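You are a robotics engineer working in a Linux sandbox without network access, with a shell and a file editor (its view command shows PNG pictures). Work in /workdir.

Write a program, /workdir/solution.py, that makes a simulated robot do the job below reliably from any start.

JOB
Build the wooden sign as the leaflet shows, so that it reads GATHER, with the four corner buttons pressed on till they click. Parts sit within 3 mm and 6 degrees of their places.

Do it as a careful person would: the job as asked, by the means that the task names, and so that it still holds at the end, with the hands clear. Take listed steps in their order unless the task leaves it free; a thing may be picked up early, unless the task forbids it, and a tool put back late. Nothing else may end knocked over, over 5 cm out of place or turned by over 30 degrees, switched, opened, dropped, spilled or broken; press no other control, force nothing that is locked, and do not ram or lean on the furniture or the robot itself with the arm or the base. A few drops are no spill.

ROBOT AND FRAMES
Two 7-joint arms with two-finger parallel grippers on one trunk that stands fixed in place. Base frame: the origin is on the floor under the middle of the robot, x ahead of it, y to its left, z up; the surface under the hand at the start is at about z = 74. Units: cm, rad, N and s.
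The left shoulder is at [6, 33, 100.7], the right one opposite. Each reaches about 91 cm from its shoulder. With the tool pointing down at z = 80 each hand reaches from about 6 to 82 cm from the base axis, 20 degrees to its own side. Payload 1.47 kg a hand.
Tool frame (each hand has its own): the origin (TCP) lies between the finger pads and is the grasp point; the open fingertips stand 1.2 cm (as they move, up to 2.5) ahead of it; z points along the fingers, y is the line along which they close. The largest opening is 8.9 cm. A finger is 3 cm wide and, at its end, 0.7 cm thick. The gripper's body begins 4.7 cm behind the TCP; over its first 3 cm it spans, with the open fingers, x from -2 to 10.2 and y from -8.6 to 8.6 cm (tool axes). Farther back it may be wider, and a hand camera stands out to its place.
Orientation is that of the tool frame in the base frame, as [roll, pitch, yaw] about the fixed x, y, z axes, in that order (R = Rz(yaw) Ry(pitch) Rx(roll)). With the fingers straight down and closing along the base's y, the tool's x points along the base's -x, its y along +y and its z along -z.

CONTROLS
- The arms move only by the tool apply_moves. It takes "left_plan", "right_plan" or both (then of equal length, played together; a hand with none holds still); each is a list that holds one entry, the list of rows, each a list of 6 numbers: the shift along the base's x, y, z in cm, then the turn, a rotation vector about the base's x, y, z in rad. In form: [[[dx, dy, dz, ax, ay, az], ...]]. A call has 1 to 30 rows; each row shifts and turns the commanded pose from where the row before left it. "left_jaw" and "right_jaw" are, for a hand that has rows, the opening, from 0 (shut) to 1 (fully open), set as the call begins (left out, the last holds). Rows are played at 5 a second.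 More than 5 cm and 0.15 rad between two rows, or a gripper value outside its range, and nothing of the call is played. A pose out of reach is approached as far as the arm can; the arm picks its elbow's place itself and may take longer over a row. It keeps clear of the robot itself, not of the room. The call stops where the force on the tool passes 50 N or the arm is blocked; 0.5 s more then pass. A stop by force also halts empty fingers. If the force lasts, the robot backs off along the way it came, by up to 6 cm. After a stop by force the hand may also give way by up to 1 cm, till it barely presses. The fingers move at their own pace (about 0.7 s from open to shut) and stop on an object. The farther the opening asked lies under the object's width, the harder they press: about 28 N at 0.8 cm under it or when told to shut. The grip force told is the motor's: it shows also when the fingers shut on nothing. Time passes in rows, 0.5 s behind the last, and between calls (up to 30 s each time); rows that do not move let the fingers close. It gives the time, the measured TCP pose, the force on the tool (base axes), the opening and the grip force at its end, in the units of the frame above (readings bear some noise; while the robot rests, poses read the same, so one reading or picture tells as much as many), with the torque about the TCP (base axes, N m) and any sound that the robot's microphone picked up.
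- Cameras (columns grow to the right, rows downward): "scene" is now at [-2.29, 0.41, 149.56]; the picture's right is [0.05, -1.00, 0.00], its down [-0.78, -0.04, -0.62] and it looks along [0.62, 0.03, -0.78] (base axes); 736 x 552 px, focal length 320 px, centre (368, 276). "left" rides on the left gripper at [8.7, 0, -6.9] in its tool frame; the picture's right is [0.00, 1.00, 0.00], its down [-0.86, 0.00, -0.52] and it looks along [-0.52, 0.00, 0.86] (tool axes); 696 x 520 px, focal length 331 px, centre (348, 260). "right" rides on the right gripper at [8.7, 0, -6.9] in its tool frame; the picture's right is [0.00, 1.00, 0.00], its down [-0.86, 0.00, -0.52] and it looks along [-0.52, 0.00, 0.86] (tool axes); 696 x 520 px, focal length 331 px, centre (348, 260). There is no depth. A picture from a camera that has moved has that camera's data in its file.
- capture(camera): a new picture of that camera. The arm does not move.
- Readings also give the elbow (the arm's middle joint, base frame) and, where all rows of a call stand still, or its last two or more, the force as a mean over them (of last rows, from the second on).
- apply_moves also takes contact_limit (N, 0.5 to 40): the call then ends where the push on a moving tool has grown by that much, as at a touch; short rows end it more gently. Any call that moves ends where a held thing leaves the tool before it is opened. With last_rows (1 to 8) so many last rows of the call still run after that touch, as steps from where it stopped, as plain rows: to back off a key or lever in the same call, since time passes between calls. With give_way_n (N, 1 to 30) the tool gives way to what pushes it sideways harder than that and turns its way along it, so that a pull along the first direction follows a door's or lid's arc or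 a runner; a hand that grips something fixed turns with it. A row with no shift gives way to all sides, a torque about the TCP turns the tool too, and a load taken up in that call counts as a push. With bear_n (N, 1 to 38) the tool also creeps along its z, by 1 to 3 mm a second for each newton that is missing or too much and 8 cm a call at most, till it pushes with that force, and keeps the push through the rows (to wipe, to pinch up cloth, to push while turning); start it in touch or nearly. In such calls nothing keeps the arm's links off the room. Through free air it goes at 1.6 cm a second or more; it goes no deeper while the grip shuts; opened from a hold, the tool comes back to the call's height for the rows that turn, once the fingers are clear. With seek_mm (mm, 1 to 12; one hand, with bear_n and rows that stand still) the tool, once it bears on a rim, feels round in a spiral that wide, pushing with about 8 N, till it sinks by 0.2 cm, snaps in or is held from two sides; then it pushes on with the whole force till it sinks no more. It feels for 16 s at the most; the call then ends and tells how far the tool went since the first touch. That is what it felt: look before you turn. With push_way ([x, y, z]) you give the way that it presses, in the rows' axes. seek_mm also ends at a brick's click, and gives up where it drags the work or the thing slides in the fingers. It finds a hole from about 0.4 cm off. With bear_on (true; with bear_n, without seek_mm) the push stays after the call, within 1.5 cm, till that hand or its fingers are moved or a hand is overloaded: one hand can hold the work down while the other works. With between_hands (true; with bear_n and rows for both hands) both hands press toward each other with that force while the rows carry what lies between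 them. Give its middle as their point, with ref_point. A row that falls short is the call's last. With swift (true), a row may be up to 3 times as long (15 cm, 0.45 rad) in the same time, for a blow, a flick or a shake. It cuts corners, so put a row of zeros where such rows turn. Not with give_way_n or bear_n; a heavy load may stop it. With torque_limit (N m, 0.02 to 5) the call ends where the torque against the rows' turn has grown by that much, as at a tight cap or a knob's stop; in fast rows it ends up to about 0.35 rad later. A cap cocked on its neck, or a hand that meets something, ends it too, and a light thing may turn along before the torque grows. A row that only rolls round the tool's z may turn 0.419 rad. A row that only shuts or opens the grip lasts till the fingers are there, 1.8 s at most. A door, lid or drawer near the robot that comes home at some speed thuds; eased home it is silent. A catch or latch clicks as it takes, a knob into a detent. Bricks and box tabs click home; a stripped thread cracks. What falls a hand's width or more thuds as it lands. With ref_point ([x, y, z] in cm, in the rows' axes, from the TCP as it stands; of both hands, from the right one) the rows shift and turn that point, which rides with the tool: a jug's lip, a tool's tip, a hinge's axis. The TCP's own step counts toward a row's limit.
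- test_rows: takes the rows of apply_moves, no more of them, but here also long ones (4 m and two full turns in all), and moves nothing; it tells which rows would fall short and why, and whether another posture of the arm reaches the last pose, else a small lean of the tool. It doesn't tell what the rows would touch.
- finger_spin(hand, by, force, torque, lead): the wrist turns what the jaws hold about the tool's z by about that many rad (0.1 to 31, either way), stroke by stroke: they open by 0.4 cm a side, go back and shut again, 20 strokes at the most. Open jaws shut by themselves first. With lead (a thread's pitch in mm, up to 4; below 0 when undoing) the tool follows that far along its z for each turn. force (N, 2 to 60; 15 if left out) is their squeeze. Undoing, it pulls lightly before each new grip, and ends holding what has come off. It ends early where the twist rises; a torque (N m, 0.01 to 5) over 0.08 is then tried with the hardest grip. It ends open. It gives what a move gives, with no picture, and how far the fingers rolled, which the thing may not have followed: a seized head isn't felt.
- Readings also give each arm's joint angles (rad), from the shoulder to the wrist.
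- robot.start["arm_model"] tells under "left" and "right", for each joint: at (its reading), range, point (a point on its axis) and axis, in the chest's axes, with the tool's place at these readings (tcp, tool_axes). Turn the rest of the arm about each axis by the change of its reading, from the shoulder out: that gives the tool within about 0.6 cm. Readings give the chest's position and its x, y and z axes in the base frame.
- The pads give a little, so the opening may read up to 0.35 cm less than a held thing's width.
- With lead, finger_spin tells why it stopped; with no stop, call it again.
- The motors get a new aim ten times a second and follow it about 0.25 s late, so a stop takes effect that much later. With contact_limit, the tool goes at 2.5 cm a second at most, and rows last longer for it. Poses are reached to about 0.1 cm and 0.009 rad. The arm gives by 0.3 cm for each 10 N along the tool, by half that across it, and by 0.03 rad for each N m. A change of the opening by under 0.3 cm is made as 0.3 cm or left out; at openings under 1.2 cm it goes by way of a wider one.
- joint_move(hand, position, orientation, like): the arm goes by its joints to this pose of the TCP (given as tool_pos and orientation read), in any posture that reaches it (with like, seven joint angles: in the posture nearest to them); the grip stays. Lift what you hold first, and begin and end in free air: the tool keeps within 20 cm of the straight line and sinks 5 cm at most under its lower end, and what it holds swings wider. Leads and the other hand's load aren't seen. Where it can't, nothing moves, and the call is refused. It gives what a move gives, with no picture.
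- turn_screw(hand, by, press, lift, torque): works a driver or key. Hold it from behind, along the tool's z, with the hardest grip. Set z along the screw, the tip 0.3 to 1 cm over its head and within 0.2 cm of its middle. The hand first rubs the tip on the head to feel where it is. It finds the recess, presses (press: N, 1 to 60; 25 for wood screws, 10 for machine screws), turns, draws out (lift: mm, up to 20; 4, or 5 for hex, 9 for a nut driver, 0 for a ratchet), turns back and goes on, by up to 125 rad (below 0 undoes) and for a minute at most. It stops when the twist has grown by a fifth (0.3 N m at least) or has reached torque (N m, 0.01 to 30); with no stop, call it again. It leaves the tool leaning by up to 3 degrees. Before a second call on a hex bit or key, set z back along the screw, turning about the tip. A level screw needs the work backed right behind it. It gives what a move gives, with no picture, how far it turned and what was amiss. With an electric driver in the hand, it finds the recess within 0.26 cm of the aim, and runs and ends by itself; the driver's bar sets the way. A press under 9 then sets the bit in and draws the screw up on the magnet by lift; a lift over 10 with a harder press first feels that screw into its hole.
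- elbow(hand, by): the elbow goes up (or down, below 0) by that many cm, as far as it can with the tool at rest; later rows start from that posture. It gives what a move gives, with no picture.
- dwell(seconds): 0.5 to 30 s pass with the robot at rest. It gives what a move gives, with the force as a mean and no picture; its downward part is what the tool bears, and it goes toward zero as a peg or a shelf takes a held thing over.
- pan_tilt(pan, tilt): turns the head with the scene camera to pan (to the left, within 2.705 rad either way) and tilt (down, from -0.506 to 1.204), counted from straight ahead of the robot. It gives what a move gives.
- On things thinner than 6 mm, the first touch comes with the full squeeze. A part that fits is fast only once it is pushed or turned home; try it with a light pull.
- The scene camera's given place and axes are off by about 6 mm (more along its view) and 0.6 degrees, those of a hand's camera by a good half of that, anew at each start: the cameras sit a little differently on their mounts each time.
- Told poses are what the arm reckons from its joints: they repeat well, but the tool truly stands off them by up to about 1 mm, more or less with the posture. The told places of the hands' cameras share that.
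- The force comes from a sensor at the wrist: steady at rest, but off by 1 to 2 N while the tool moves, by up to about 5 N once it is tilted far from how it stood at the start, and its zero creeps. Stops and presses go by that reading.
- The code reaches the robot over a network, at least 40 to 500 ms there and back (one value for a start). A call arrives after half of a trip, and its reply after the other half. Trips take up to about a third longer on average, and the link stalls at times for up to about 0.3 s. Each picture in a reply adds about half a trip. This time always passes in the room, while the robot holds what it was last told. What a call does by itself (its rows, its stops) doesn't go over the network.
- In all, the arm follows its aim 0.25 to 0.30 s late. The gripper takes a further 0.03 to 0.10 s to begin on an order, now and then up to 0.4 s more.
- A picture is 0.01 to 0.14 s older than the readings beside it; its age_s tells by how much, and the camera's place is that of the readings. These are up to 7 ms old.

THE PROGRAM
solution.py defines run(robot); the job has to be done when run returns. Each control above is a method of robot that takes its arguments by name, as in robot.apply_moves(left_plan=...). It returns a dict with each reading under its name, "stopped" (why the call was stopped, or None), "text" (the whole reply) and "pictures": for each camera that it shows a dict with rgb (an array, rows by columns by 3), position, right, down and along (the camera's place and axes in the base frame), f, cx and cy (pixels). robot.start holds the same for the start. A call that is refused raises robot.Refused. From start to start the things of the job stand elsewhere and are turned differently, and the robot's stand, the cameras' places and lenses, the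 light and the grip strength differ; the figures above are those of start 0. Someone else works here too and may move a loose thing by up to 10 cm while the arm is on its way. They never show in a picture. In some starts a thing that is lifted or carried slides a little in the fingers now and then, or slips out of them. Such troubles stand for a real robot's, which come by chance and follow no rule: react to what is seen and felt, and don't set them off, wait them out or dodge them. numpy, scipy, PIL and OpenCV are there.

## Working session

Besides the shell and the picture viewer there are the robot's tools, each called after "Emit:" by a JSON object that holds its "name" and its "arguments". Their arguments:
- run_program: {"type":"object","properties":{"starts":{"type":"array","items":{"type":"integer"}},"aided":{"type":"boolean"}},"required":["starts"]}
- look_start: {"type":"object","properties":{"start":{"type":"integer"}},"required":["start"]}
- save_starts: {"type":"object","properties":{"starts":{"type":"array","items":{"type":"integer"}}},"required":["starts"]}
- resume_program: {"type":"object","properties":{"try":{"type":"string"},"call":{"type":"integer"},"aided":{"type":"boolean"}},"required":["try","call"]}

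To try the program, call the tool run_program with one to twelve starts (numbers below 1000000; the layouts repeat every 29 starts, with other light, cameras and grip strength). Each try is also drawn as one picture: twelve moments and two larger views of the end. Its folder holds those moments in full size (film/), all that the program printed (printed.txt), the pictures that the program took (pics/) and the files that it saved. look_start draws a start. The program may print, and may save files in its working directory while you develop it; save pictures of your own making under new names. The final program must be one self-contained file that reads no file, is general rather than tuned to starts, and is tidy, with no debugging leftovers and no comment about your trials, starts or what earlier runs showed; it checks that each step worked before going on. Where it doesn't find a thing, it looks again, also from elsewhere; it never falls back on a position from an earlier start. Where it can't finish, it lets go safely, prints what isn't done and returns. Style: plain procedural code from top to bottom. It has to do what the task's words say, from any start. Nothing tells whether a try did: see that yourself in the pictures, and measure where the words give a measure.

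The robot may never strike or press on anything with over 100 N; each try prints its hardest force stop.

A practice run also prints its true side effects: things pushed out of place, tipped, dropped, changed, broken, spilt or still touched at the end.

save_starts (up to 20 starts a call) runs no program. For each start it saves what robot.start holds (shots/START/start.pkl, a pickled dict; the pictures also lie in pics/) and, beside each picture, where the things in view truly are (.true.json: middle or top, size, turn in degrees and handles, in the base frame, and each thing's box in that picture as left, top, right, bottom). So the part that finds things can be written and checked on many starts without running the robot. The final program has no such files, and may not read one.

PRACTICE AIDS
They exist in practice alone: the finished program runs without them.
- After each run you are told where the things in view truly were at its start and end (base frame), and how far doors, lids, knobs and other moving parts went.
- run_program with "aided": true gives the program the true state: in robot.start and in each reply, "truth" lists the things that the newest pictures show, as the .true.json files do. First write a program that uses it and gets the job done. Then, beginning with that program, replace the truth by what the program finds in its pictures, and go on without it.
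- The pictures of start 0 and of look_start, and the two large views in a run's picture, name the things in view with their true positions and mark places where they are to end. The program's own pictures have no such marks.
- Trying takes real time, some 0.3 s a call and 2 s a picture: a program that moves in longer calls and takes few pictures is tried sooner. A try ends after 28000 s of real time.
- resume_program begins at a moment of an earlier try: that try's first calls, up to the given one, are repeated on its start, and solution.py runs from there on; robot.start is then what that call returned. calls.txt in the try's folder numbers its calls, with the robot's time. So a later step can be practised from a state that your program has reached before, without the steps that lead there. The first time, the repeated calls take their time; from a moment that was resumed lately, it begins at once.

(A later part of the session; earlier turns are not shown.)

Emit:
{"name": "run_program", "arguments": {"starts": [0,4,5,6,8,9,10,11,12,14,24,27]}}

```text
start 0: the program did not end by itself; ended at 96 s after 42 calls; force stops 0; side effects: none; picture: runs/016_start0/film.png
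truly, at the start (base frame, cm): sign backer middle [62.8, 1.8, 76.2], turned -90.0 degrees; teal slat middle [57.0, 23.8, 74.5], turned -2.0 degrees; long frame rail middle [45.5, 2.1, 74.8], turned -88.0 degrees; short frame rail middle [75.9, -10.7, 74.8], turned -177.0 degrees; teal slat middle [57.6, 42.1, 74.5], turned 3.0 degrees; long frame rail middle [51.2, -1.5, 74.8], turned -90.0 degrees; short frame rail middle [66.3, -26.9, 74.8], turned -92.0 degrees; red letter middle [50.6, -30.5, 74.8], turned -72.0 degrees; orange letter middle [44.7, -19.5, 74.8], turned -114.0 degrees; yellow letter middle [88.4, -38.4, 74.8], turned 109.0 degrees; green letter middle [67.2, -37.3, 74.8], turned -62.0 degrees; blue letter middle [60.2, -20.8, 74.8], turned -113.0 degrees; purple letter middle [50.2, -43.8, 74.8], turned -147.0 degrees; white slat middle [59.3, 34.4, 74.8], turned -1.0 degrees; gold corner button middle [84.3, -30.0, 74.8], turned 43.0 degrees; gold corner button middle [66.0, -20.1, 74.8], turned -5.0 degrees
truly, at the end (base frame, cm): sign backer middle [62.8, 1.8, 76.2], turned -90.0 degrees; teal slat middle [57.0, 23.8, 74.5], turned -2.0 degrees; long frame rail middle [45.5, 2.1, 74.8], turned -88.0 degrees; short frame rail middle [75.9, -10.7, 74.8], turned -177.0 degrees; teal slat middle [57.6, 42.1, 74.5], turned 3.0 degrees; long frame rail middle [51.2, -1.5, 74.8], turned -90.0 degrees; short frame rail middle [66.3, -26.9, 74.8], turned -92.0 degrees; red letter middle [50.6, -30.5, 74.8], turned -72.0 degrees; orange letter middle [44.7, -19.5, 74.8], turned -114.0 degrees; yellow letter middle [88.4, -38.4, 74.8], turned 109.0 degrees; green letter middle [67.2, -37.3, 74.8], turned -62.0 degrees; blue letter middle [60.2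, -20.8, 74.8], turned -113.0 degrees; purple letter middle [50.2, -43.8, 74.8], turned -147.0 degrees; white slat middle [59.3, 34.4, 74.8], turned -1.0 degrees; gold corner button middle [84.3, -30.0, 74.8], turned 43.0 degrees; gold corner button middle [66.0, -20.1, 74.8], turned -5.0 degrees

start 4: the program ran to its end; ended at 1354 s after 854 calls; force stops 0; side effects: none; picture: runs/016_start4/film.png
truly, at the start (base frame, cm): sign backer middle [65.0, 17.4, 76.2], turned -100.0 degrees; teal slat middle [59.2, 39.4, 74.5], turned 3.0 degrees; long frame rail middle [45.8, 16.7, 74.8], turned 81.0 degrees; short frame rail middle [66.5, -5.3, 74.8], turned -89.0 degrees; teal slat middle [60.4, 65.4, 74.5], turned 164.0 degrees; long frame rail middle [51.7, 16.0, 74.8], turned -90.0 degrees; short frame rail middle [71.1, -11.1, 74.8], turned -91.0 degrees; red letter middle [83.5, -30.0, 74.8], turned -18.0 degrees; orange letter middle [44.0, -21.9, 74.8], turned -97.0 degrees; yellow letter middle [53.0, -25.8, 74.8], turned -178.0 degrees; green letter middle [58.5, -13.0, 74.8], turned 55.0 degrees; blue letter middle [67.8, -15.9, 74.8], turned 89.0 degrees; purple letter middle [51.1, -4.6, 74.8], turned 9.0 degrees; white slat middle [66.3, 48.9, 74.8], turned 8.0 degrees; gold corner button middle [86.1, -20.6, 74.8], turned -72.0 degrees; gold corner button middle [73.5, -20.4, 74.8], turned 0.0 degrees
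truly, at the end (base frame, cm): sign backer middle [49.0, 2.0, 76.2], turned -90.0 degrees; teal slat middle [44.0, 2.0, 75.4], turned -90.0 degrees; long frame rail middle [55.5, 2.0, 76.7], turned 90.0 degrees; short frame rail middle [49.0, 17.0, 76.7], turned 90.0 degrees; teal slat middle [54.0, 2.0, 75.4], turned 90.0 degrees; long frame rail middle [42.5, 2.0, 76.7], turned -90.0 degrees; short frame rail middle [49.1, -13.0, 76.7], turned -90.0 degrees; red letter middle [49.0, 13.4, 76.7], turned -90.0 degrees; orange letter middle [48.9, 8.8, 76.7], turned -90.0 degrees; yellow letter middle [49.0, 4.2, 76.7], turned -90.0 degrees; green letter middle [49.0, -0.4, 76.7], turned -90.0 degrees; blue letter middle [49.0, -5.0, 76.7], turned -90.0 degrees; purple letter middle [49.0, -9.5, 76.7], turned -90.0 degrees; white slat middle [49.0, 2.0, 75.7], turned -90.0 degrees; gold corner button middle [55.6, -13.0, 78.4], turned -171.0 degrees; gold corner button middle [55.5, 17.0, 78.4], turned -48.0 degrees
  SINK FAILED short rail
placed 17 pics 252 cpu 74

start 5: the program ran to its end; ended at 1225 s after 708 calls; force stops 0; side effects: none; picture: runs/016_start5/film.png
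truly, at the start (base frame, cm): sign backer middle [66.2, -1.4, 76.2], turned -92.0 degrees; teal slat middle [60.2, 24.5, 74.5], turned 0.0 degrees; long frame rail middle [43.8, 4.4, 74.8], turned -92.0 degrees; short frame rail middle [65.5, -21.3, 74.8], turned -89.0 degrees; teal slat middle [70.5, 48.2, 74.5], turned 169.0 degrees; long frame rail middle [52.9, 4.1, 74.8], turned 80.0 degrees; short frame rail middle [55.1, -49.1, 74.8], turned -4.0 degrees; red letter middle [54.5, -28.0, 74.8], turned 35.0 degrees; orange letter middle [67.7, -31.1, 74.8], turned -124.0 degrees; yellow letter middle [65.1, -45.9, 74.8], turned -82.0 degrees; green letter middle [47.6, -42.9, 74.8], turned -40.0 degrees; blue letter middle [78.4, -19.3, 74.8], turned -6.0 degrees; purple letter middle [88.4, -31.3, 74.8], turned -108.0 degrees; white slat middle [60.9, 32.0, 74.8], turned 0.0 degrees; gold corner button middle [82.4, -31.4, 74.8], turned 141.0 degrees; gold corner button middle [45.8, -26.5, 74.8], turned 146.0 degrees
truly, at the end (base frame, cm): sign backer middle [55.3, -2.0, 76.2], turned -90.0 degrees; teal slat middle [50.3, -2.0, 75.4], turned -90.0 degrees; long frame rail middle [61.8, -2.0, 76.7], turned 90.0 degrees; short frame rail middle [55.4, -17.0, 76.7], turned -90.0 degrees; teal slat middle [60.3, -2.0, 75.4], turned 90.0 degrees; long frame rail middle [48.8, -2.1, 76.7], turned -90.0 degrees; short frame rail middle [55.3, 13.0, 76.7], turned -90.0 degrees; red letter middle [55.3, 9.5, 76.7], turned -90.0 degrees; orange letter middle [55.3, 4.9, 76.7], turned -90.0 degrees; yellow letter middle [55.3, 0.3, 76.7], turned -90.0 degrees; green letter middle [55.3, -4.3, 76.7], turned -90.0 degrees; blue letter middle [55.3, -8.9,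 76.7], turned -90.0 degrees; purple letter middle [55.3, -13.4, 76.7], turned -90.0 degrees; white slat middle [55.3, -2.0, 75.7], turned -90.0 degrees; gold corner button middle [61.9, -17.0, 78.4], turned 16.0 degrees; gold corner button middle [48.9, -17.1, 78.4], turned 47.0 degrees
PICK FAILED G 5.76 [0.182, 0.339, -0.082, 2.175, 0.045, 0.63, -0.541]
TIDY G loose
placed 17 pics 200 cpu 63

start 6: the program ran to its end; ended at 1488 s after 763 calls; force stops 0; side effects: none; picture: runs/016_start6/film.png
truly, at the start (base frame, cm): sign backer middle [66.3, 7.3, 76.2], turned -80.0 degrees; teal slat middle [58.5, 28.8, 74.5], turned 1.0 degrees; long frame rail middle [44.4, 6.9, 74.8], turned -95.0 degrees; short frame rail middle [88.0, -26.0, 74.8], turned 172.0 degrees; teal slat middle [69.0, 50.4, 74.5], turned -4.0 degrees; long frame rail middle [50.4, 6.3, 74.8], turned -86.0 degrees; short frame rail middle [71.1, -15.1, 74.8], turned -79.0 degrees; red letter middle [49.9, -17.3, 74.8], turned 133.0 degrees; orange letter middle [45.1, -45.4, 74.8], turned -166.0 degrees; yellow letter middle [77.6, -28.2, 74.8], turned 99.0 degrees; green letter middle [56.7, -44.3, 74.8], turned 62.0 degrees; blue letter middle [44.2, -26.0, 74.8], turned 108.0 degrees; purple letter middle [62.6, -31.0, 74.8], turned -11.0 degrees; white slat middle [64.8, 37.1, 74.8], turned 177.0 degrees; gold corner button middle [70.7, -38.2, 74.8], turned -1.0 degrees; gold corner button middle [53.7, -30.8, 74.8], turned 97.0 degrees
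truly, at the end (base frame, cm): sign backer middle [49.5, 4.1, 76.2], turned -89.0 degrees; teal slat middle [54.5, 4.3, 75.4], turned 91.0 degrees; long frame rail middle [56.0, 4.2, 76.7], turned -89.0 degrees; short frame rail middle [49.7, -10.9, 76.7], turned 91.0 degrees; teal slat middle [44.4, 4.0, 75.4], turned -89.0 degrees; long frame rail middle [42.9, 4.0, 76.7], turned -89.0 degrees; short frame rail middle [49.2, 19.1, 76.7], turned -89.0 degrees; red letter middle [49.3, 15.6, 76.7], turned -89.0 degrees; orange letter middle [49.4, 11.0, 76.7], turned -89.0 degrees; yellow letter middle [49.5, 6.5, 76.7], turned -89.0 degrees; green letter middle [49.5, 1.9, 76.7], turned -89.0 degrees; blue letter middle [49.7, -2.7, 76.7], turned -89.0 degrees; purple letter middle [49.7, -7.3, 76.7], turned -88.0 degrees; white slat middle [49.5, 4.1, 75.7], turned -89.0 degrees; gold corner button middle [43.2, -11.0, 78.4], turned -118.0 degrees; gold corner button middle [42.7, 19.0, 78.4], turned 65.0 degrees

placed 17 pics 218 cpu 68

start 8: the program ran to its end; ended at 2012 s after 1168 calls; force stops 0; side effects: none; picture: runs/016_start8/film.png
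truly, at the start (base frame, cm): sign backer middle [66.9, 2.1, 76.2], turned -89.0 degrees; teal slat middle [60.3, 24.6, 74.5], turned -2.0 degrees; long frame rail middle [45.3, 1.8, 74.8], turned -89.0 degrees; short frame rail middle [79.1, -16.9, 74.8], turned 176.0 degrees; teal slat middle [69.7, 49.0, 74.5], turned -142.0 degrees; long frame rail middle [50.8, 0.3, 74.8], turned -89.0 degrees; short frame rail middle [51.5, -50.0, 74.8], turned 65.0 degrees; red letter middle [58.5, -23.1, 74.8], turned -109.0 degrees; orange letter middle [49.2, -26.6, 74.8], turned -20.0 degrees; yellow letter middle [90.1, -30.5, 74.8], turned -73.0 degrees; green letter middle [44.2, -41.1, 74.8], turned 90.0 degrees; blue letter middle [68.1, -29.0, 74.8], turned -48.0 degrees; purple letter middle [64.3, -38.2, 74.8], turned 90.0 degrees; white slat middle [59.9, 32.4, 74.8], turned -2.0 degrees; gold corner button middle [69.4, -22.5, 74.8], turned 22.0 degrees; gold corner button middle [45.7, -20.6, 74.8], turned -99.0 degrees
truly, at the end (base frame, cm): sign backer middle [57.3, -1.8, 76.2], turned -90.0 degrees; teal slat middle [52.3, -1.8, 75.4], turned -90.0 degrees; long frame rail middle [63.8, -1.8, 76.7], turned 90.0 degrees; short frame rail middle [57.4, -16.8, 76.7], turned -90.0 degrees; teal slat middle [62.3, -1.7, 75.4], turned 90.0 degrees; long frame rail middle [50.8, -1.8, 76.7], turned -90.0 degrees; short frame rail middle [57.2, 13.2, 76.7], turned 90.0 degrees; red letter middle [57.3, 9.7, 76.7], turned -90.0 degrees; orange letter middle [57.3, 5.1, 76.7], turned -89.0 degrees; yellow letter middle [92.3, -30.3, 74.8], turned -96.0 degrees; green letter middle [44.2, -41.1, 74.8], turned 90.0 degrees; blue letter middle [68.1, -29.0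, 74.8], turned -48.0 degrees; purple letter middle [64.3, -38.2, 74.8], turned 90.0 degrees; white slat middle [57.3, -1.9, 75.7], turned -90.0 degrees; gold corner button middle [50.9, -16.8, 78.4], turned -147.0 degrees; gold corner button middle [63.7, 13.2, 78.4], turned 157.0 degrees
Not done: T
PICK FAILED button 8.89 [0.333, 0.473, 0.3, 1.627, -0.155, 1.063, 0.344]
TIDY button loose
PICK FAILED button 3.24 [0.382, 0.627, 0.223, 1.721, -0.178, 0.812, 0.141]
TIDY button loose
  SINK FAILED teal slat
PICK FAILED T 7.16 [0.208, 1.267, -0.375, 1.033, -0.546, 0.028, 1.023]
TIDY T loose
PICK FAILED T 7.13 [-0.188, 1.288, 0.428, 1.023, 0.412, 0.045, -0.963]
TIDY T loose
PICK FAILED T 7.16 [0.145, 1.281, -0.262, 1.018, -0.36, -0.03, 0.674]
placed 13 pics 394 cpu 91

start 9: the program ran to its end; ended at 1429 s after 793 calls; force stops 0; side effects: none; picture: runs/016_start9/film.png
truly, at the start (base frame, cm): sign backer middle [76.8, 11.3, 76.2], turned -91.0 degrees; teal slat middle [69.5, 33.6, 74.5], turned 5.0 degrees; long frame rail middle [49.8, 2.8, 74.8], turned -88.0 degrees; short frame rail middle [71.6, -9.3, 74.8], turned -91.0 degrees; teal slat middle [60.7, 59.3, 74.5], turned -36.0 degrees; long frame rail middle [57.0, 10.6, 74.8], turned -98.0 degrees; short frame rail middle [83.0, -20.3, 74.8], turned -162.0 degrees; red letter middle [59.2, -19.5, 74.8], turned -34.0 degrees; orange letter middle [57.3, -11.3, 74.8], turned 169.0 degrees; yellow letter middle [67.4, -15.7, 74.8], turned -93.0 degrees; green letter middle [68.9, -27.3, 74.8], turned -82.0 degrees; blue letter middle [77.4, -34.9, 74.8], turned 59.0 degrees; purple letter middle [54.2, -34.8, 74.8], turned -72.0 degrees; white slat middle [64.7, 43.7,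 74.8], turned -180.0 degrees; gold corner button middle [58.1, -25.8, 74.8], turned -18.0 degrees; gold corner button middle [45.4, -4.8, 74.8], turned -92.0 degrees
truly, at the end (base frame, cm): sign backer middle [56.3, 4.0, 76.2], turned -79.0 degrees; teal slat middle [51.4, 3.1, 75.4], turned -79.0 degrees; long frame rail middle [49.9, 2.7, 76.7], turned 101.0 degrees; short frame rail middle [53.4, 18.7, 76.7], turned -79.0 degrees; teal slat middle [61.2, 4.9, 75.4], turned 101.0 degrees; long frame rail middle [62.7, 5.3, 76.7], turned 101.0 degrees; short frame rail middle [59.2, -10.7, 76.7], turned -79.0 degrees; red letter middle [54.1, 15.2, 76.7], turned -79.0 degrees; orange letter middle [55.0, 10.7, 76.7], turned -79.0 degrees; yellow letter middle [55.8, 6.2, 76.7], turned -79.0 degrees; green letter middle [56.8, 1.7, 76.7], turned -79.0 degrees; blue letter middle [57.7, -2.8, 76.7], turned -79.0 degrees; purple letter middle [58.6, -7.3, 76.7], turned -79.0 degrees; white slat middle [56.3, 4.0, 75.7], turned -79.0 degrees; gold corner button middle [47.0, 17.5, 78.4], turned -82.0 degrees; gold corner button middle [59.8, 20.0, 78.4], turned -167.0 degrees

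placed 17 pics 227 cpu 69

start 10: the program ran to its end; ended at 1073 s after 669 calls; force stops 0; side effects: none; picture: runs/016_start10/film.png
truly, at the start (base frame, cm): sign backer middle [69.0, -5.4, 76.2], turned -87.0 degrees; teal slat middle [61.6, 17.9, 74.5], turned 0.0 degrees; long frame rail middle [43.2, -11.2, 74.8], turned 93.0 degrees; short frame rail middle [67.5, -26.6, 74.8], turned -94.0 degrees; teal slat middle [59.8, 38.4, 74.5], turned 178.0 degrees; long frame rail middle [52.2, -2.7, 74.8], turned -88.0 degrees; short frame rail middle [64.7, -37.1, 74.8], turned 28.0 degrees; red letter middle [55.7, -41.9, 74.8], turned -92.0 degrees; orange letter middle [50.1, -24.7, 74.8], turned 106.0 degrees; yellow letter middle [46.2, -42.6, 74.8], turned 19.0 degrees; green letter middle [48.5, -54.3, 74.8], turned 102.0 degrees; blue letter middle [79.9, -39.1, 74.8], turned -128.0 degrees; purple letter middle [47.0, -33.6, 74.8], turned -130.0 degrees; white slat middle [63.2, 27.6, 74.8], turned 2.0 degrees; gold corner button middle [40.6, -41.8, 74.8], turned 59.0 degrees; gold corner button middle [72.9, -34.7, 74.8], turned -120.0 degrees
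truly, at the end (base frame, cm): sign backer middle [55.4, -3.9, 76.2], turned -89.0 degrees; teal slat middle [50.4, -3.9, 75.4], turned -89.0 degrees; long frame rail middle [61.9, -3.8, 76.7], turned -90.0 degrees; short frame rail middle [55.6, -18.8, 76.7], turned -89.0 degrees; teal slat middle [60.4, -3.9, 75.4], turned 90.0 degrees; long frame rail middle [48.9, -3.9, 76.7], turned -89.0 degrees; short frame rail middle [55.2, 11.1, 76.7], turned 91.0 degrees; red letter middle [55.3, 7.7, 76.7], turned -90.0 degrees; orange letter middle [55.4, 3.1, 76.7], turned -90.0 degrees; yellow letter middle [55.4, -1.5, 76.7], turned -89.0 degrees; green letter middle [55.4, -6.1, 76.7], turned -90.0 degrees; blue letter middle [55.5, -10.7, 76.7], turned -90.0 degrees; purple letter middle [55.6, -15.3, 76.7], turned -90.0 degrees; white slat middle [55.4, -3.8, 75.7], turned -90.0 degrees; gold corner button middle [49.1, -18.9, 78.4], turned -45.0 degrees; gold corner button middle [48.8, 11.1, 78.4], turned 126.0 degrees

placed 17 pics 196 cpu 62

start 11: the program ran to its end; ended at 1379 s after 792 calls; force stops 0; side effects: none; picture: runs/016_start11/film.png
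truly, at the start (base frame, cm): sign backer middle [70.4, 4.2, 76.2], turned -85.0 degrees; teal slat middle [65.6, 29.4, 74.5], turned -5.0 degrees; long frame rail middle [44.5, 9.5, 74.8], turned -98.0 degrees; short frame rail middle [66.7, -18.3, 74.8], turned -83.0 degrees; teal slat middle [63.2, 51.0, 74.5], turned -159.0 degrees; long frame rail middle [51.7, 6.0, 74.8], turned -90.0 degrees; short frame rail middle [74.4, -28.9, 74.8], turned -75.0 degrees; red letter middle [68.4, -39.6, 74.8], turned -155.0 degrees; orange letter middle [49.1, -40.1, 74.8], turned 172.0 degrees; yellow letter middle [42.5, -40.4, 74.8], turned -85.0 degrees; green letter middle [43.1, -13.0, 74.8], turned 110.0 degrees; blue letter middle [51.6, -15.8, 74.8], turned -145.0 degrees; purple letter middle [46.3, -24.8, 74.8], turned -61.0 degrees; white slat middle [65.8, 37.9, 74.8], turned -1.0 degrees; gold corner button middle [57.3, 5.9, 74.8], turned -88.0 degrees; gold corner button middle [78.9, -17.6, 74.8], turned -26.0 degrees
truly, at the end (base frame, cm): sign backer middle [49.5, 7.8, 76.2], turned -89.0 degrees; teal slat middle [54.5, 8.0, 75.4], turned 91.0 degrees; long frame rail middle [56.0, 8.0, 76.7], turned 91.0 degrees; short frame rail middle [49.3, 22.9, 76.7], turned -89.0 degrees; teal slat middle [44.5, 7.8, 75.4], turned -89.0 degrees; long frame rail middle [43.0, 7.7, 76.7], turned -89.0 degrees; short frame rail middle [49.7, -7.1, 76.7], turned -89.0 degrees; red letter middle [49.3, 19.3, 76.7], turned -89.0 degrees; orange letter middle [49.4, 14.7, 76.7], turned -89.0 degrees; yellow letter middle [49.4, 10.1, 76.7], turned -89.0 degrees; green letter middle [49.5, 5.5, 76.7], turned -89.0 degrees; blue letter middle [49.7, 1.0, 76.7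], turned -89.0 degrees; purple letter middle [49.8, -3.6, 76.7], turned -89.0 degrees; white slat middle [49.5, 7.8, 75.7], turned -89.0 degrees; gold corner button middle [42.7, 22.7, 78.4], turned 169.0 degrees; gold corner button middle [55.7, 23.0, 78.4], turned 26.0 degrees
  SLIP ['long rail'] [52.98, -2.91, 83.12]
  TRAVEL SHORT right [ 56.009 -25.     83.052] [-3.029 22.09   0.068] [ 0.004 -0.007  1.021] [0.45, 0.449, 0.1
  put_down long rail False
TIDY long rail held
  SINK FAILED short rail
placed 17 pics 236 cpu 71

start 12: the program ran to its end; ended at 1571 s after 911 calls; force stops 0; side effects: none; picture: runs/016_start12/film.png
truly, at the start (base frame, cm): sign backer middle [64.3, 10.5, 76.2], turned -93.0 degrees; teal slat middle [63.1, 35.1, 74.5], turned -176.0 degrees; long frame rail middle [44.4, 11.4, 74.8], turned -96.0 degrees; short frame rail middle [65.8, -9.2, 74.8], turned -88.0 degrees; teal slat middle [69.9, 60.5, 74.5], turned -159.0 degrees; long frame rail middle [50.7, 13.0, 74.8], turned -87.0 degrees; short frame rail middle [77.5, 0.5, 74.8], turned -8.0 degrees; red letter middle [44.9, -10.1, 74.8], turned 140.0 degrees; orange letter middle [57.8, -41.2, 74.8], turned -2.0 degrees; yellow letter middle [61.3, -17.9, 74.8], turned 107.0 degrees; green letter middle [55.9, -33.8, 74.8], turned 84.0 degrees; blue letter middle [88.7, -19.6, 74.8], turned -23.0 degrees; purple letter middle [72.8, -41.0, 74.8], turned 151.0 degrees; white slat middle [61.0, 45.8, 74.8], turned 6.0 degrees; gold corner button middle [65.2, -29.7, 74.8], turned -56.0 degrees; gold corner button middle [82.5, -28.4, 74.8], turned 107.0 degrees
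truly, at the end (base frame, cm): sign backer middle [58.1, 4.1, 76.2], turned -89.0 degrees; teal slat middle [63.1, 4.2, 75.4], turned 91.0 degrees; long frame rail middle [64.6, 4.2, 76.7], turned 91.0 degrees; short frame rail middle [57.9, 19.1, 76.7], turned -89.0 degrees; teal slat middle [53.1, 4.0, 75.4], turned -89.0 degrees; long frame rail middle [51.5, 4.0, 76.7], turned -89.0 degrees; short frame rail middle [58.2, -10.9, 76.7], turned -90.0 degrees; red letter middle [58.0, 15.5, 76.7], turned -89.0 degrees; orange letter middle [58.0, 11.0, 76.7], turned -89.0 degrees; yellow letter middle [58.1, 6.4, 76.7], turned -89.0 degrees; green letter middle [58.1, 1.7, 76.7], turned -89.0 degrees; blue letter middle [58.2, -2.8, 76.7], turned -89.0 degrees; purple letter middle [58.2, -7.4, 76.7], turned -90.0 degrees; white slat middle [58.1, 4.0, 75.7], turned -89.0 degrees; gold corner button middle [51.4, 19.0, 78.4], turned 22.0 degrees; gold corner button middle [64.7, -10.8, 78.4], turned 2.0 degrees
PICK FAILED E 5.81 [0.262, 1.239, -0.072, 0.885, -1.084, 0.499, 1.515]
TIDY E loose
PICK FAILED E 5.81 [0.269, 1.246, -0.082, 0.88, -1.079, 0.499, 1.52]
TIDY E loose
PICK FAILED E 5.81 [0.264, 1.269, -0.084, 0.864, -1.086, 0.485, 1.532]
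TIDY E loose
PICK FAILED E 5.81 [0.271, 1.276, -0.096, 0.862, -1.075, 0.487, 1.524]
TIDY E loose
  put_down E False
TIDY E held
placed 17 pics 279 cpu 76

start 14: the program ran to its end; ended at 1339 s after 775 calls; force stops 0; side effects: none; picture: runs/016_start14/film.png
truly, at the start (base frame, cm): sign backer middle [74.1, 11.5, 76.2], turned -90.0 degrees; teal slat middle [59.9, 10.8, 74.5], turned -94.0 degrees; long frame rail middle [45.5, 17.6, 74.8], turned -89.0 degrees; short frame rail middle [60.1, -39.9, 74.8], turned 46.0 degrees; teal slat middle [66.7, 56.6, 74.5], turned -180.0 degrees; long frame rail middle [50.9, 18.9, 74.8], turned -85.0 degrees; short frame rail middle [68.3, -19.0, 74.8], turned -88.0 degrees; red letter middle [46.4, -3.7, 74.8], turned -165.0 degrees; orange letter middle [55.5, -20.3, 74.8], turned -69.0 degrees; yellow letter middle [63.0, -27.3, 74.8], turned 100.0 degrees; green letter middle [55.2, -28.0, 74.8], turned -77.0 degrees; blue letter middle [47.3, -38.9, 74.8], turned 111.0 degrees; purple letter middle [45.5, -25.2, 74.8], turned 174.0 degrees; white slat middle [62.4, 43.4, 74.8], turned -2.0 degrees; gold corner button middle [71.0, -14.6, 74.8], turned -38.0 degrees; gold corner button middle [67.2, -10.1, 74.8], turned 0.0 degrees
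truly, at the end (base frame, cm): sign backer middle [51.3, 0.5, 76.2], turned -80.0 degrees; teal slat middle [56.3, 1.4, 75.4], turned 100.0 degrees; long frame rail middle [57.7, 1.6, 76.7], turned 100.0 degrees; short frame rail middle [48.7, 15.3, 76.7], turned 100.0 degrees; teal slat middle [46.4, -0.4, 75.4], turned -80.0 degrees; long frame rail middle [44.9, -0.6, 76.7], turned -80.0 degrees; short frame rail middle [53.9, -14.2, 76.7], turned -80.0 degrees; red letter middle [49.3, 11.9, 76.7], turned -80.0 degrees; orange letter middle [50.2, 7.3, 76.7], turned -80.0 degrees; yellow letter middle [50.9, 2.8, 76.7], turned -80.0 degrees; green letter middle [51.8, -1.7, 76.7], turned -80.0 degrees; blue letter middle [52.5, -6.2, 76.7], turned -80.0 degrees; purple letter middle [53.4, -10.7, 76.7], turned -80.0 degrees; white slat middle [51.4, 0.6, 75.7], turned -80.0 degrees; gold corner button middle [42.3, 14.1, 78.4], turned -83.0 degrees; gold corner button middle [55.1, 16.4, 78.4], turned -27.0 degrees

placed 17 pics 215 cpu 67

start 24: the program ran to its end; ended at 1728 s after 804 calls; force stops 0; side effects: none; picture: runs/016_start24/film.png
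truly, at the start (base frame, cm): sign backer middle [64.2, 8.5, 76.2], turned -96.0 degrees; teal slat middle [60.2, 29.5, 74.5], turned 0.0 degrees; long frame rail middle [46.0, 4.2, 74.8], turned -91.0 degrees; short frame rail middle [90.1, -21.0, 74.8], turned -178.0 degrees; teal slat middle [67.5, 51.0, 74.5], turned 12.0 degrees; long frame rail middle [51.3, 9.4, 74.8], turned -90.0 degrees; short frame rail middle [70.7, -24.2, 74.8], turned -123.0 degrees; red letter middle [53.2, -31.3, 74.8], turned -4.0 degrees; orange letter middle [55.1, -21.5, 74.8], turned 114.0 degrees; yellow letter middle [72.9, -34.4, 74.8], turned -171.0 degrees; green letter middle [44.5, -43.7, 74.8], turned -113.0 degrees; blue letter middle [54.9, -13.3, 74.8], turned 129.0 degrees; purple letter middle [44.3, -23.1, 74.8], turned 85.0 degrees; white slat middle [61.9, 36.4, 74.8], turned 1.0 degrees; gold corner button middle [68.8, -11.5, 74.8], turned -78.0 degrees; gold corner button middle [71.0, -41.2, 74.8], turned -167.0 degrees
truly, at the end (base frame, cm): sign backer middle [49.3, 0.2, 76.2], turned -89.0 degrees; teal slat middle [54.3, 0.2, 75.4], turned 91.0 degrees; long frame rail middle [55.8, 0.3, 76.7], turned -89.0 degrees; short frame rail middle [49.5, -14.8, 76.7], turned 91.0 degrees; teal slat middle [44.3, 0.1, 75.4], turned -89.0 degrees; long frame rail middle [42.8, 0.1, 76.7], turned 91.0 degrees; short frame rail middle [49.0, 15.1, 76.7], turned -89.0 degrees; red letter middle [49.1, 11.6, 76.7], turned -89.0 degrees; orange letter middle [49.2, 7.0, 76.7], turned -89.0 degrees; yellow letter middle [49.2, 2.4, 76.7], turned -89.0 degrees; green letter middle [49.3, -2.2, 76.7], turned -89.0 degrees; blue letter middle [49.4, -6.7, 76.7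], turned -89.0 degrees; purple letter middle [49.5, -11.3, 76.7], turned -89.0 degrees; white slat middle [49.3, 0.1, 75.7], turned -89.0 degrees; gold corner button middle [55.5, 15.3, 78.4], turned -53.0 degrees; gold corner button middle [42.5, 15.1, 78.4], turned 123.0 degrees
PICK FAILED E 5.81 [0.506, 0.447, -0.131, 2.009, 0.093, 0.691, -1.943]
TIDY E loose
PICK FAILED short rail 8.89 [1.311, -0.815, -1.295, 2.911, 0.07, -0.005, -1.173]
TIDY short rail loose
placed 17 pics 229 cpu 73

start 27: the program ran to its end; ended at 1538 s after 893 calls; force stops 0; side effects: none; picture: runs/016_start27/film.png
truly, at the start (base frame, cm): sign backer middle [71.0, 6.6, 76.2], turned -93.0 degrees; teal slat middle [64.9, 28.5, 74.5], turned 176.0 degrees; long frame rail middle [48.3, 7.1, 74.8], turned -85.0 degrees; short frame rail middle [82.6, -2.5, 74.8], turned 177.0 degrees; teal slat middle [70.1, 54.4, 74.5], turned -156.0 degrees; long frame rail middle [54.8, 5.5, 74.8], turned -86.0 degrees; short frame rail middle [92.7, -32.1, 74.8], turned -163.0 degrees; red letter middle [62.7, -33.1, 74.8], turned -27.0 degrees; orange letter middle [54.8, -15.2, 74.8], turned 124.0 degrees; yellow letter middle [73.9, -34.9, 74.8], turned 114.0 degrees; green letter middle [63.8, -41.0, 74.8], turned 103.0 degrees; blue letter middle [78.8, -27.2, 74.8], turned -73.0 degrees; purple letter middle [54.8, -34.0, 74.8], turned -90.0 degrees; white slat middle [70.2, 40.5, 74.8], turned -177.0 degrees; gold corner button middle [48.7, -35.4, 74.8], turned 169.0 degrees; gold corner button middle [47.5, -40.7, 74.8], turned -134.0 degrees
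truly, at the end (base frame, cm): sign backer middle [55.9, -8.2, 76.2], turned -88.0 degrees; teal slat middle [60.9, -8.0, 75.4], turned 92.0 degrees; long frame rail middle [49.4, -8.4, 76.7], turned 92.0 degrees; short frame rail middle [56.3, -23.2, 76.7], turned -88.0 degrees; teal slat middle [50.9, -8.3, 75.4], turned -88.0 degrees; long frame rail middle [62.4, -8.0, 76.7], turned -88.0 degrees; short frame rail middle [55.4, 6.8, 76.7], turned -88.0 degrees; red letter middle [62.7, -33.1, 74.8], turned -27.0 degrees; orange letter middle [55.0, -40.9, 74.8], turned 90.0 degrees; yellow letter middle [73.9, -34.9, 74.8], turned 114.0 degrees; green letter middle [63.8, -41.0, 74.8], turned 103.0 degrees; blue letter middle [78.8, -27.2, 74.8], turned -73.0 degrees; purple letter middle [54.8, -34.0, 74.8], turned -90.0 degrees; white slat middle [55.9, -8.2, 75.7], turned -88.0 degrees; gold corner button middle [61.9, 7.0, 78.4], turned 61.0 degrees; gold corner button middle [48.9, 6.6, 78.4], turned 169.0 degrees
Not done: button
PICK FAILED button 3.16 [0.227, 0.574, -0.01, 1.791, 0.009, 0.778, 0.264]
TIDY button loose
  TRAVEL SHORT right [ 60.001 -25.161  78.823] [0.209 0.011 1.177] [ 0.008 -0.004  0.002] [0.237, 0.476, -0.10
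PICK FAILED button 2.77 [0.237, 0.476, -0.103, 1.916, 0.084, 0.747, -1.531]
TIDY button loose
  TRAVEL SHORT right [ 59.966 -24.892  79.116] [ 0.204 -0.058  1.154] [0.007 0.005 0.004] [-0.082, 0.564, 0.35
PICK FAILED button 2.72 [-0.082, 0.564, 0.354, 1.787, -0.499, 0.981, 2.269]
TIDY button loose
  SLIP [] [60.35, -24.82, 80.33]
  TRAVEL SHORT right [ 59.946 -24.902  79.116] [0.404 0.082 1.214] [ 0.008 -0.004  0.003] [-0.035, 0.529, 0.29
placed 10 pics 265 cpu 71
```

```bash
cd /workdir; ls runs | tail -30; wc -l src/*; cat src/1_head.py src/2_shapes.py
```

```text
011_start30
011_start32
011_start38
011_start43
011_start44
011_start46
011_start47
011_start55
012_start2
012_start47
013_start1
013_start13
013_start2
013_start3
013_start47
013_start7
014_start3
015_start13
016_start0
016_start10
016_start11
016_start12
016_start14
016_start24
016_start27
016_start4
016_start5
016_start6
016_start8
016_start9
   86 src/1_head.py
  126 src/2_shapes.py
  200 src/3_see.py
  181 src/4_find.py
  159 src/5_move.py
  229 src/6_plan.py
  348 src/7_work.py
 1329 total
"""Builds the wooden sign GATHER with two arms and their hand cameras.

The parts are found by colour and then measured by fitting their edges to the
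pictures; the same fit calibrates the cameras. The backer is drawn to a place
that both arms reach, and the parts go on in the leaflet's order, one hand
placing while the other watches. Lengths are in cm, angles in rad.
"""
import re

import cv2
import numpy as np
from numpy.linalg import inv, norm
from scipy.spatial.transform import Rotation

HANDS = ('left', 'right')
SIDE = {'left': 1, 'right': -1}
OTHER = {'left': 'right', 'right': 'left'}
UP = np.array([0.0, 0.0, 1.0])

now = {}      # the robot, its last reading, the table, the camera mounts, the maps
parts = []    # the parts of the sign, in the order in which they go on


# ---------------------------------------------------------------- poses (4 x 4 matrices)

def frame(place=(0, 0, 0), turn=(0, 0, 0)):
    T = np.eye(4)
    T[:3, :3] = cv2.Rodrigues(np.array(turn, float))[0]
    T[:3, 3] = place
    return T


def flat(x, y, z=0, angle=0):
    return frame((x, y, z), (0, 0, angle))


def twist(v):
    return frame(v[:3], v[3:])


def turn_of(T):
    return Rotation.from_matrix(T[:3, :3]).as_rotvec()


def angle_of(T):
    """Which way a frame's x points on the table, however it is tipped about its y."""
    return np.arctan2(-T[0, 1], T[1, 1])


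def apply(T, points):
    return np.asarray(points, float) @ T[:3, :3].T + T[:3, 3]


def wrap(angle):
    return (angle + np.pi) % (2 * np.pi) - np.pi


def pointing(place, heading, tilt=0):
    """A tool pose: fingers down, camera toward `heading`, fingers swung that way by `tilt`."""
    return flat(*place, heading) @ frame(turn=(0, -tilt, 0)) @ frame(turn=(np.pi, 0, 0))


MOUNT = frame((8.7, 0, -6.9), (0, -0.5435, 0)) @ flat(0, 0, 0, np.pi / 2)


def node(home, slack, parent=None, **more):
    """A pose that fits may shift from `home` in its parent's frame, by about `slack` on each axis."""
    return dict(home=home, shift=np.zeros(6), slack=slack, parent=parent, **more)


def pose(n):
    local = n['home'] @ twist(n['shift'])
    return local if n['parent'] is None else pose(n['parent']) @ local


def rehang(n, parent, home, slack):
    n.update(parent=parent, home=home, shift=np.zeros(6), slack=slack)


LYING = (3, 3, 0.01, 0.001, 0.001, 0.5)
SEATED = (0.03, 0.03, 0.02, 0.002, 0.001, 0.004)
GRIPPED = (0.15, 0.1, 0.1, 0.015, 0.03, 0.015)
ANYHOW = (1, 1, 1, 0.2, 0.2, 0.2)
ARM = (0.05, 0.05, 0.04, 0.001, 0.001, 0.001)


# ---------------------------------------------------------------- the parts
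# A part's x runs along it, the fingers close along its y, and z = 0 is its underside.
# An edge sample is: point, direction, the normals of its two faces, and whether it shows
# as a crease too or only as an outline.

POSTS = [(x, y) for x in (-15, 15) for y in (-6.5, 6.5)]
PEGS = [(-12.67, 1.43), (-10.13, -1.64), (-8.53, -1.85), (-6.28, 1.85), (-3.95, 1.85), (-1.59, -1.85),
        (0.66, 1.85), (3.94, -1.85), (5.26, 1.85), (8.55, -1.85), (9.86, 1.85), (13.14, -1.85)]
OUTLINES = {  # x, y in 0.1 mm, with the letter to the left of each loop
    'G': ['184 192 132 214 72 227 13 230 -52 224 -107 206 -153 174 -187 125 -205 64 -210 -2 -206 -62 -189 -123 '
          '-157 -171 -111 -206 -57 -226 8 -230 72 -228 133 -216 182 -195 182 -82 210 -82 210 6 12 6 12 -82 '
          '42 -82 36 -118 1 -131 -29 -117 -37 -83 -35 89 -25 118 6 128 36 116 43 88 41 54 183 54'],
    'A': ['98 230 -98 230 -188 -131 -210 -131 -210 -230 -25 -230 -25 -131 -56 -131 -47 -87 23 -87 31 -131 '
          '-2 -131 -2 -230 210 -230 210 -131 189 -131', '-12 100 11 -22 -36 -22'],
    'T': ['210 230 -210 230 -210 85 -112 85 -112 130 -80 130 -80 -131 -118 -131 -118 -230 118 -230 118 -131 '
          '80 -131 80 130 112 130 112 85 210 85'],
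    'H': ['210 230 10 230 10 131 35 131 35 44 -35 44 -35 131 -10 131 -10 230 -210 230 -210 131 -184 131 '
          '-184 -131 -210 -131 -210 -230 -10 -230 -10 -131 -35 -131 -35 -36 35 -36 35 -131 10 -131 10 -230 '
          '210 -230 210 -131 184 -131 184 131 210 131'],
    'E': ['210 230 -210 230 -210 131 -180 131 -180 -131 -210 -131 -210 -230 210 -230 210 -38 68 -38 68 -131 '
          '-3 -131 -3 -30 51 -30 51 41 -3 41 -3 131 68 131 68 50 210 50'],
    'R': ['71 230 -210 230 -210 131 -184 131 -184 -131 -210 -131 -210 -230 9 -230 9 -131 -27 -131 -27 -39 '
          '1 -39 29 -52 34 -90 34 -230 210 -230 210 -131 184 -131 184 -79 171 -36 131 -14 167 14 185 59 '
          '188 109 176 165 148 201 111 221', '-27 131 7 131 28 119 32 84 26 49 3 37 -27 37']}
TINTS = {  # log(red / green), log(blue / green) and log(brightness), less the table's
    'backer': (0.16, -0.01, 0.33), 'white slat': (0.07, 0.19, 0.43), 'teal slat': (-0.37, 0.18, 0.05),
    'long rail': (0.37, 0.05, -0.37), 'short rail': (0.37, 0.05, -0.37), 'button': (0.3, -0.55, 0.05),
    'G': (1.22, 0.24, 0.1), 'A': (0.57, -0.39, 0.3), 'T': (0.17, -0.65, 0.3),
    'H': (-0.51, -0.39, -0.22), 'E': (-0.29, 0.73, 0.1), 'R': (0.47, 0.81, 0.0)}


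def edge(a, b, one, two, crease=1, step=0.25):
    a, b = np.array(a, float), np.array(b, float)
    count = max(1, round(norm(b - a) / step))
    along = (np.arange(count)[:, None] + 0.5) / count
    return np.c_[a + along * (b - a), np.tile(np.r_[(b - a) / norm(b - a), one, two, crease], (count, 1))]


def ring(x, y, z, radius, slope_one, slope_two, crease=1):
    angles = np.linspace(0, 2 * np.pi, 12 + int(24 * radius), endpoint=False)
    out = np.c_[np.cos(angles), np.sin(angles), 0 * angles]
    faces = [out * np.cos(slope) + UP * np.sin(slope) for slope in (slope_one, slope_two)]
    return np.c_[out * radius + (x, y, z), np.cross(UP, out), faces[0], faces[1], np.full(len(out), crease)]


def turned(x, y, foot, profile):
    """An upright cylinder that goes over into this profile of radii and heights."""
    radius, neck = profile[0]
    steps = np.diff([(radius, foot), *profile, (0, profile[-1][1])], axis=0)
    slopes = np.arctan2(-steps[:, 0], steps[:, 1])
    edges = [ring(x, y, foot, radius, -np.pi / 2, 0)]
    edges += [ring(x, y, z, r, below, above, 0) for (r, z), below, above in zip(profile, slopes, slopes[1:])]
    for angle in np.linspace(0, 2 * np.pi, 32, endpoint=False):
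        one, out, two = ((np.cos(angle + d), np.sin(angle + d), 0) for d in (-np.pi / 32, 0, np.pi / 32))
        at = np.multiply(out, radius) + (x, y, 0)
        edges.append(edge(at + foot * UP, at + neck * UP, one, two, 0, 0.15))
    return np.vstack(edges)


def pin(x, y, radius, foot, top, chamfer):
    return turned(x, y, foot, [(radius, top - chamfer), (radius - chamfer, top)])


def holes(places, z, radius):
    return np.vstack([ring(x, y, z, radius, np.pi, np.pi / 2) for x, y in places])


def prism(loop, bottom, top):
    edges = []
    for before, a, b in zip(np.roll(loop, 1, 0), loop, np.roll(loop, -1, 0)):
        last, out = (np.r_[d[1], -d[0], 0] / norm(d) for d in (a - before, b - a))
        step = 0.5 if norm(b - a) > 10 else 0.2
        edges += [edge([*a, top], [*b, top], out, UP, 1, step), edge([*a, bottom], [*b, bottom], out, -UP, 1, step)]
        if np.cross(last, out)[2] > 0:
            edges.append(edge([*a, bottom], [*a, top], last, out, 0))
    return np.vstack(edges)


def oblong(half_x, half_y):
    return np.array([(half_x, half_y), (-half_x, half_y), (-half_x, -half_y), (half_x, -half_y)], float)


def box(half_x, half_y, bottom, top, x=0, y=0):
    return (x - half_x, y - half_y, bottom), (x + half_x, y + half_y, top)


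def lapped(half, on_top):
    """A rail whose ends keep only their lower half, or only their upper one."""
    whole = prism(oblong(half, 1), *((0, 0.8) if on_top else (0.8, 1.6)))
    middle = prism(oblong(half - 2, 1), *((0.8, 1.6) if on_top else (0, 0.8)))
    return np.vstack([whole[(abs(whole[:, 2] - 0.8) > 0.01) | (abs(whole[:, 0]) > half - 2)],
                      middle[(abs(middle[:, 2] - 0.8) > 0.01) | (abs(middle[:, 0]) > half - 2.01)],
                      holes([(1 - half, 0), (half - 1, 0)], 0.8 if on_top else 1.6, 0.425)])


def shape(outline, height, edges, boxes):
    return dict(outline=outline, half=outline.max(0), height=height, edges=np.vstack(edges), boxes=np.array(boxes))


def make_shapes():
    slat, rim = oblong(16, 2.475), ring(0, 0, 0, 1, 0, 0)[:, :2]
    dome = [(np.cos(a), 1.03 + 0.57 * np.sin(a)) for a in np.arange(8) * np.pi / 16]
    shapes = {
        'backer': shape(oblong(16, 7.5), 0.85,
                        [prism(oblong(16, 7.5), 0, 0.85)] + [pin(x, y, 0.39, 0.85, 4.4, 0.1) for x, y in POSTS]
                        + [pin(x, 0, 0.29, 0.85, 1.75, 0.1) for x in (-15, 15)],
                        [box(16, 7.5, 0, 0.85)] + [box(0.3, 0.3, 0, 4.4, x, y) for x, y in POSTS]),
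        'white slat': shape(slat, 1,
                            [prism(slat, 0, 1), holes([(-15, 0), (15, 0)], 1, 0.33)]
                            + [pin(x, y, 0.25, 1, 1.72, 0.12) for x, y in PEGS],
                            [box(16, 2.475, 0, 1)] + [box(0.2, 0.2, 0, 1.7, x, y) for x, y in PEGS]),
        'teal slat': shape(slat, 1, [prism(slat, 0, 1), holes([(-15, -1.5), (15, -1.5)], 1, 0.43)],
                           [box(16, 2.475, 0, 1)]),
        'long rail': shape(oblong(16, 1), 1.6, [lapped(16, True)], [box(16, 1, 0, 0.8), box(14, 1, 0, 1.6)]),
        'short rail': shape(oblong(7.5, 1), 1.6, [lapped(7.5, False)], [box(7.5, 1, 0.8, 1.6), box(5.5, 1, 0, 1.6)]),
        'button': shape(rim, 1.6, [turned(0, 0, 0, dome)],
                        [box(0.9, 0.4, 0, 1.1), box(0.4, 0.9, 0, 1.1), box(0.7, 0.7, 0, 1.1), box(0.35, 0.35, 0, 1.5)])}
    for letter, texts in OUTLINES.items():
        loops = [np.array(text.split(), float).reshape(-1, 2) / 100 for text in texts]
        shapes[letter] = shape(loops[0], 1.6, [prism(loop, 0, 1.6) for loop in loops], [box(2.1, 2.3, 0, 1.6)])
    return shapes


SHAPES = make_shapes()
```

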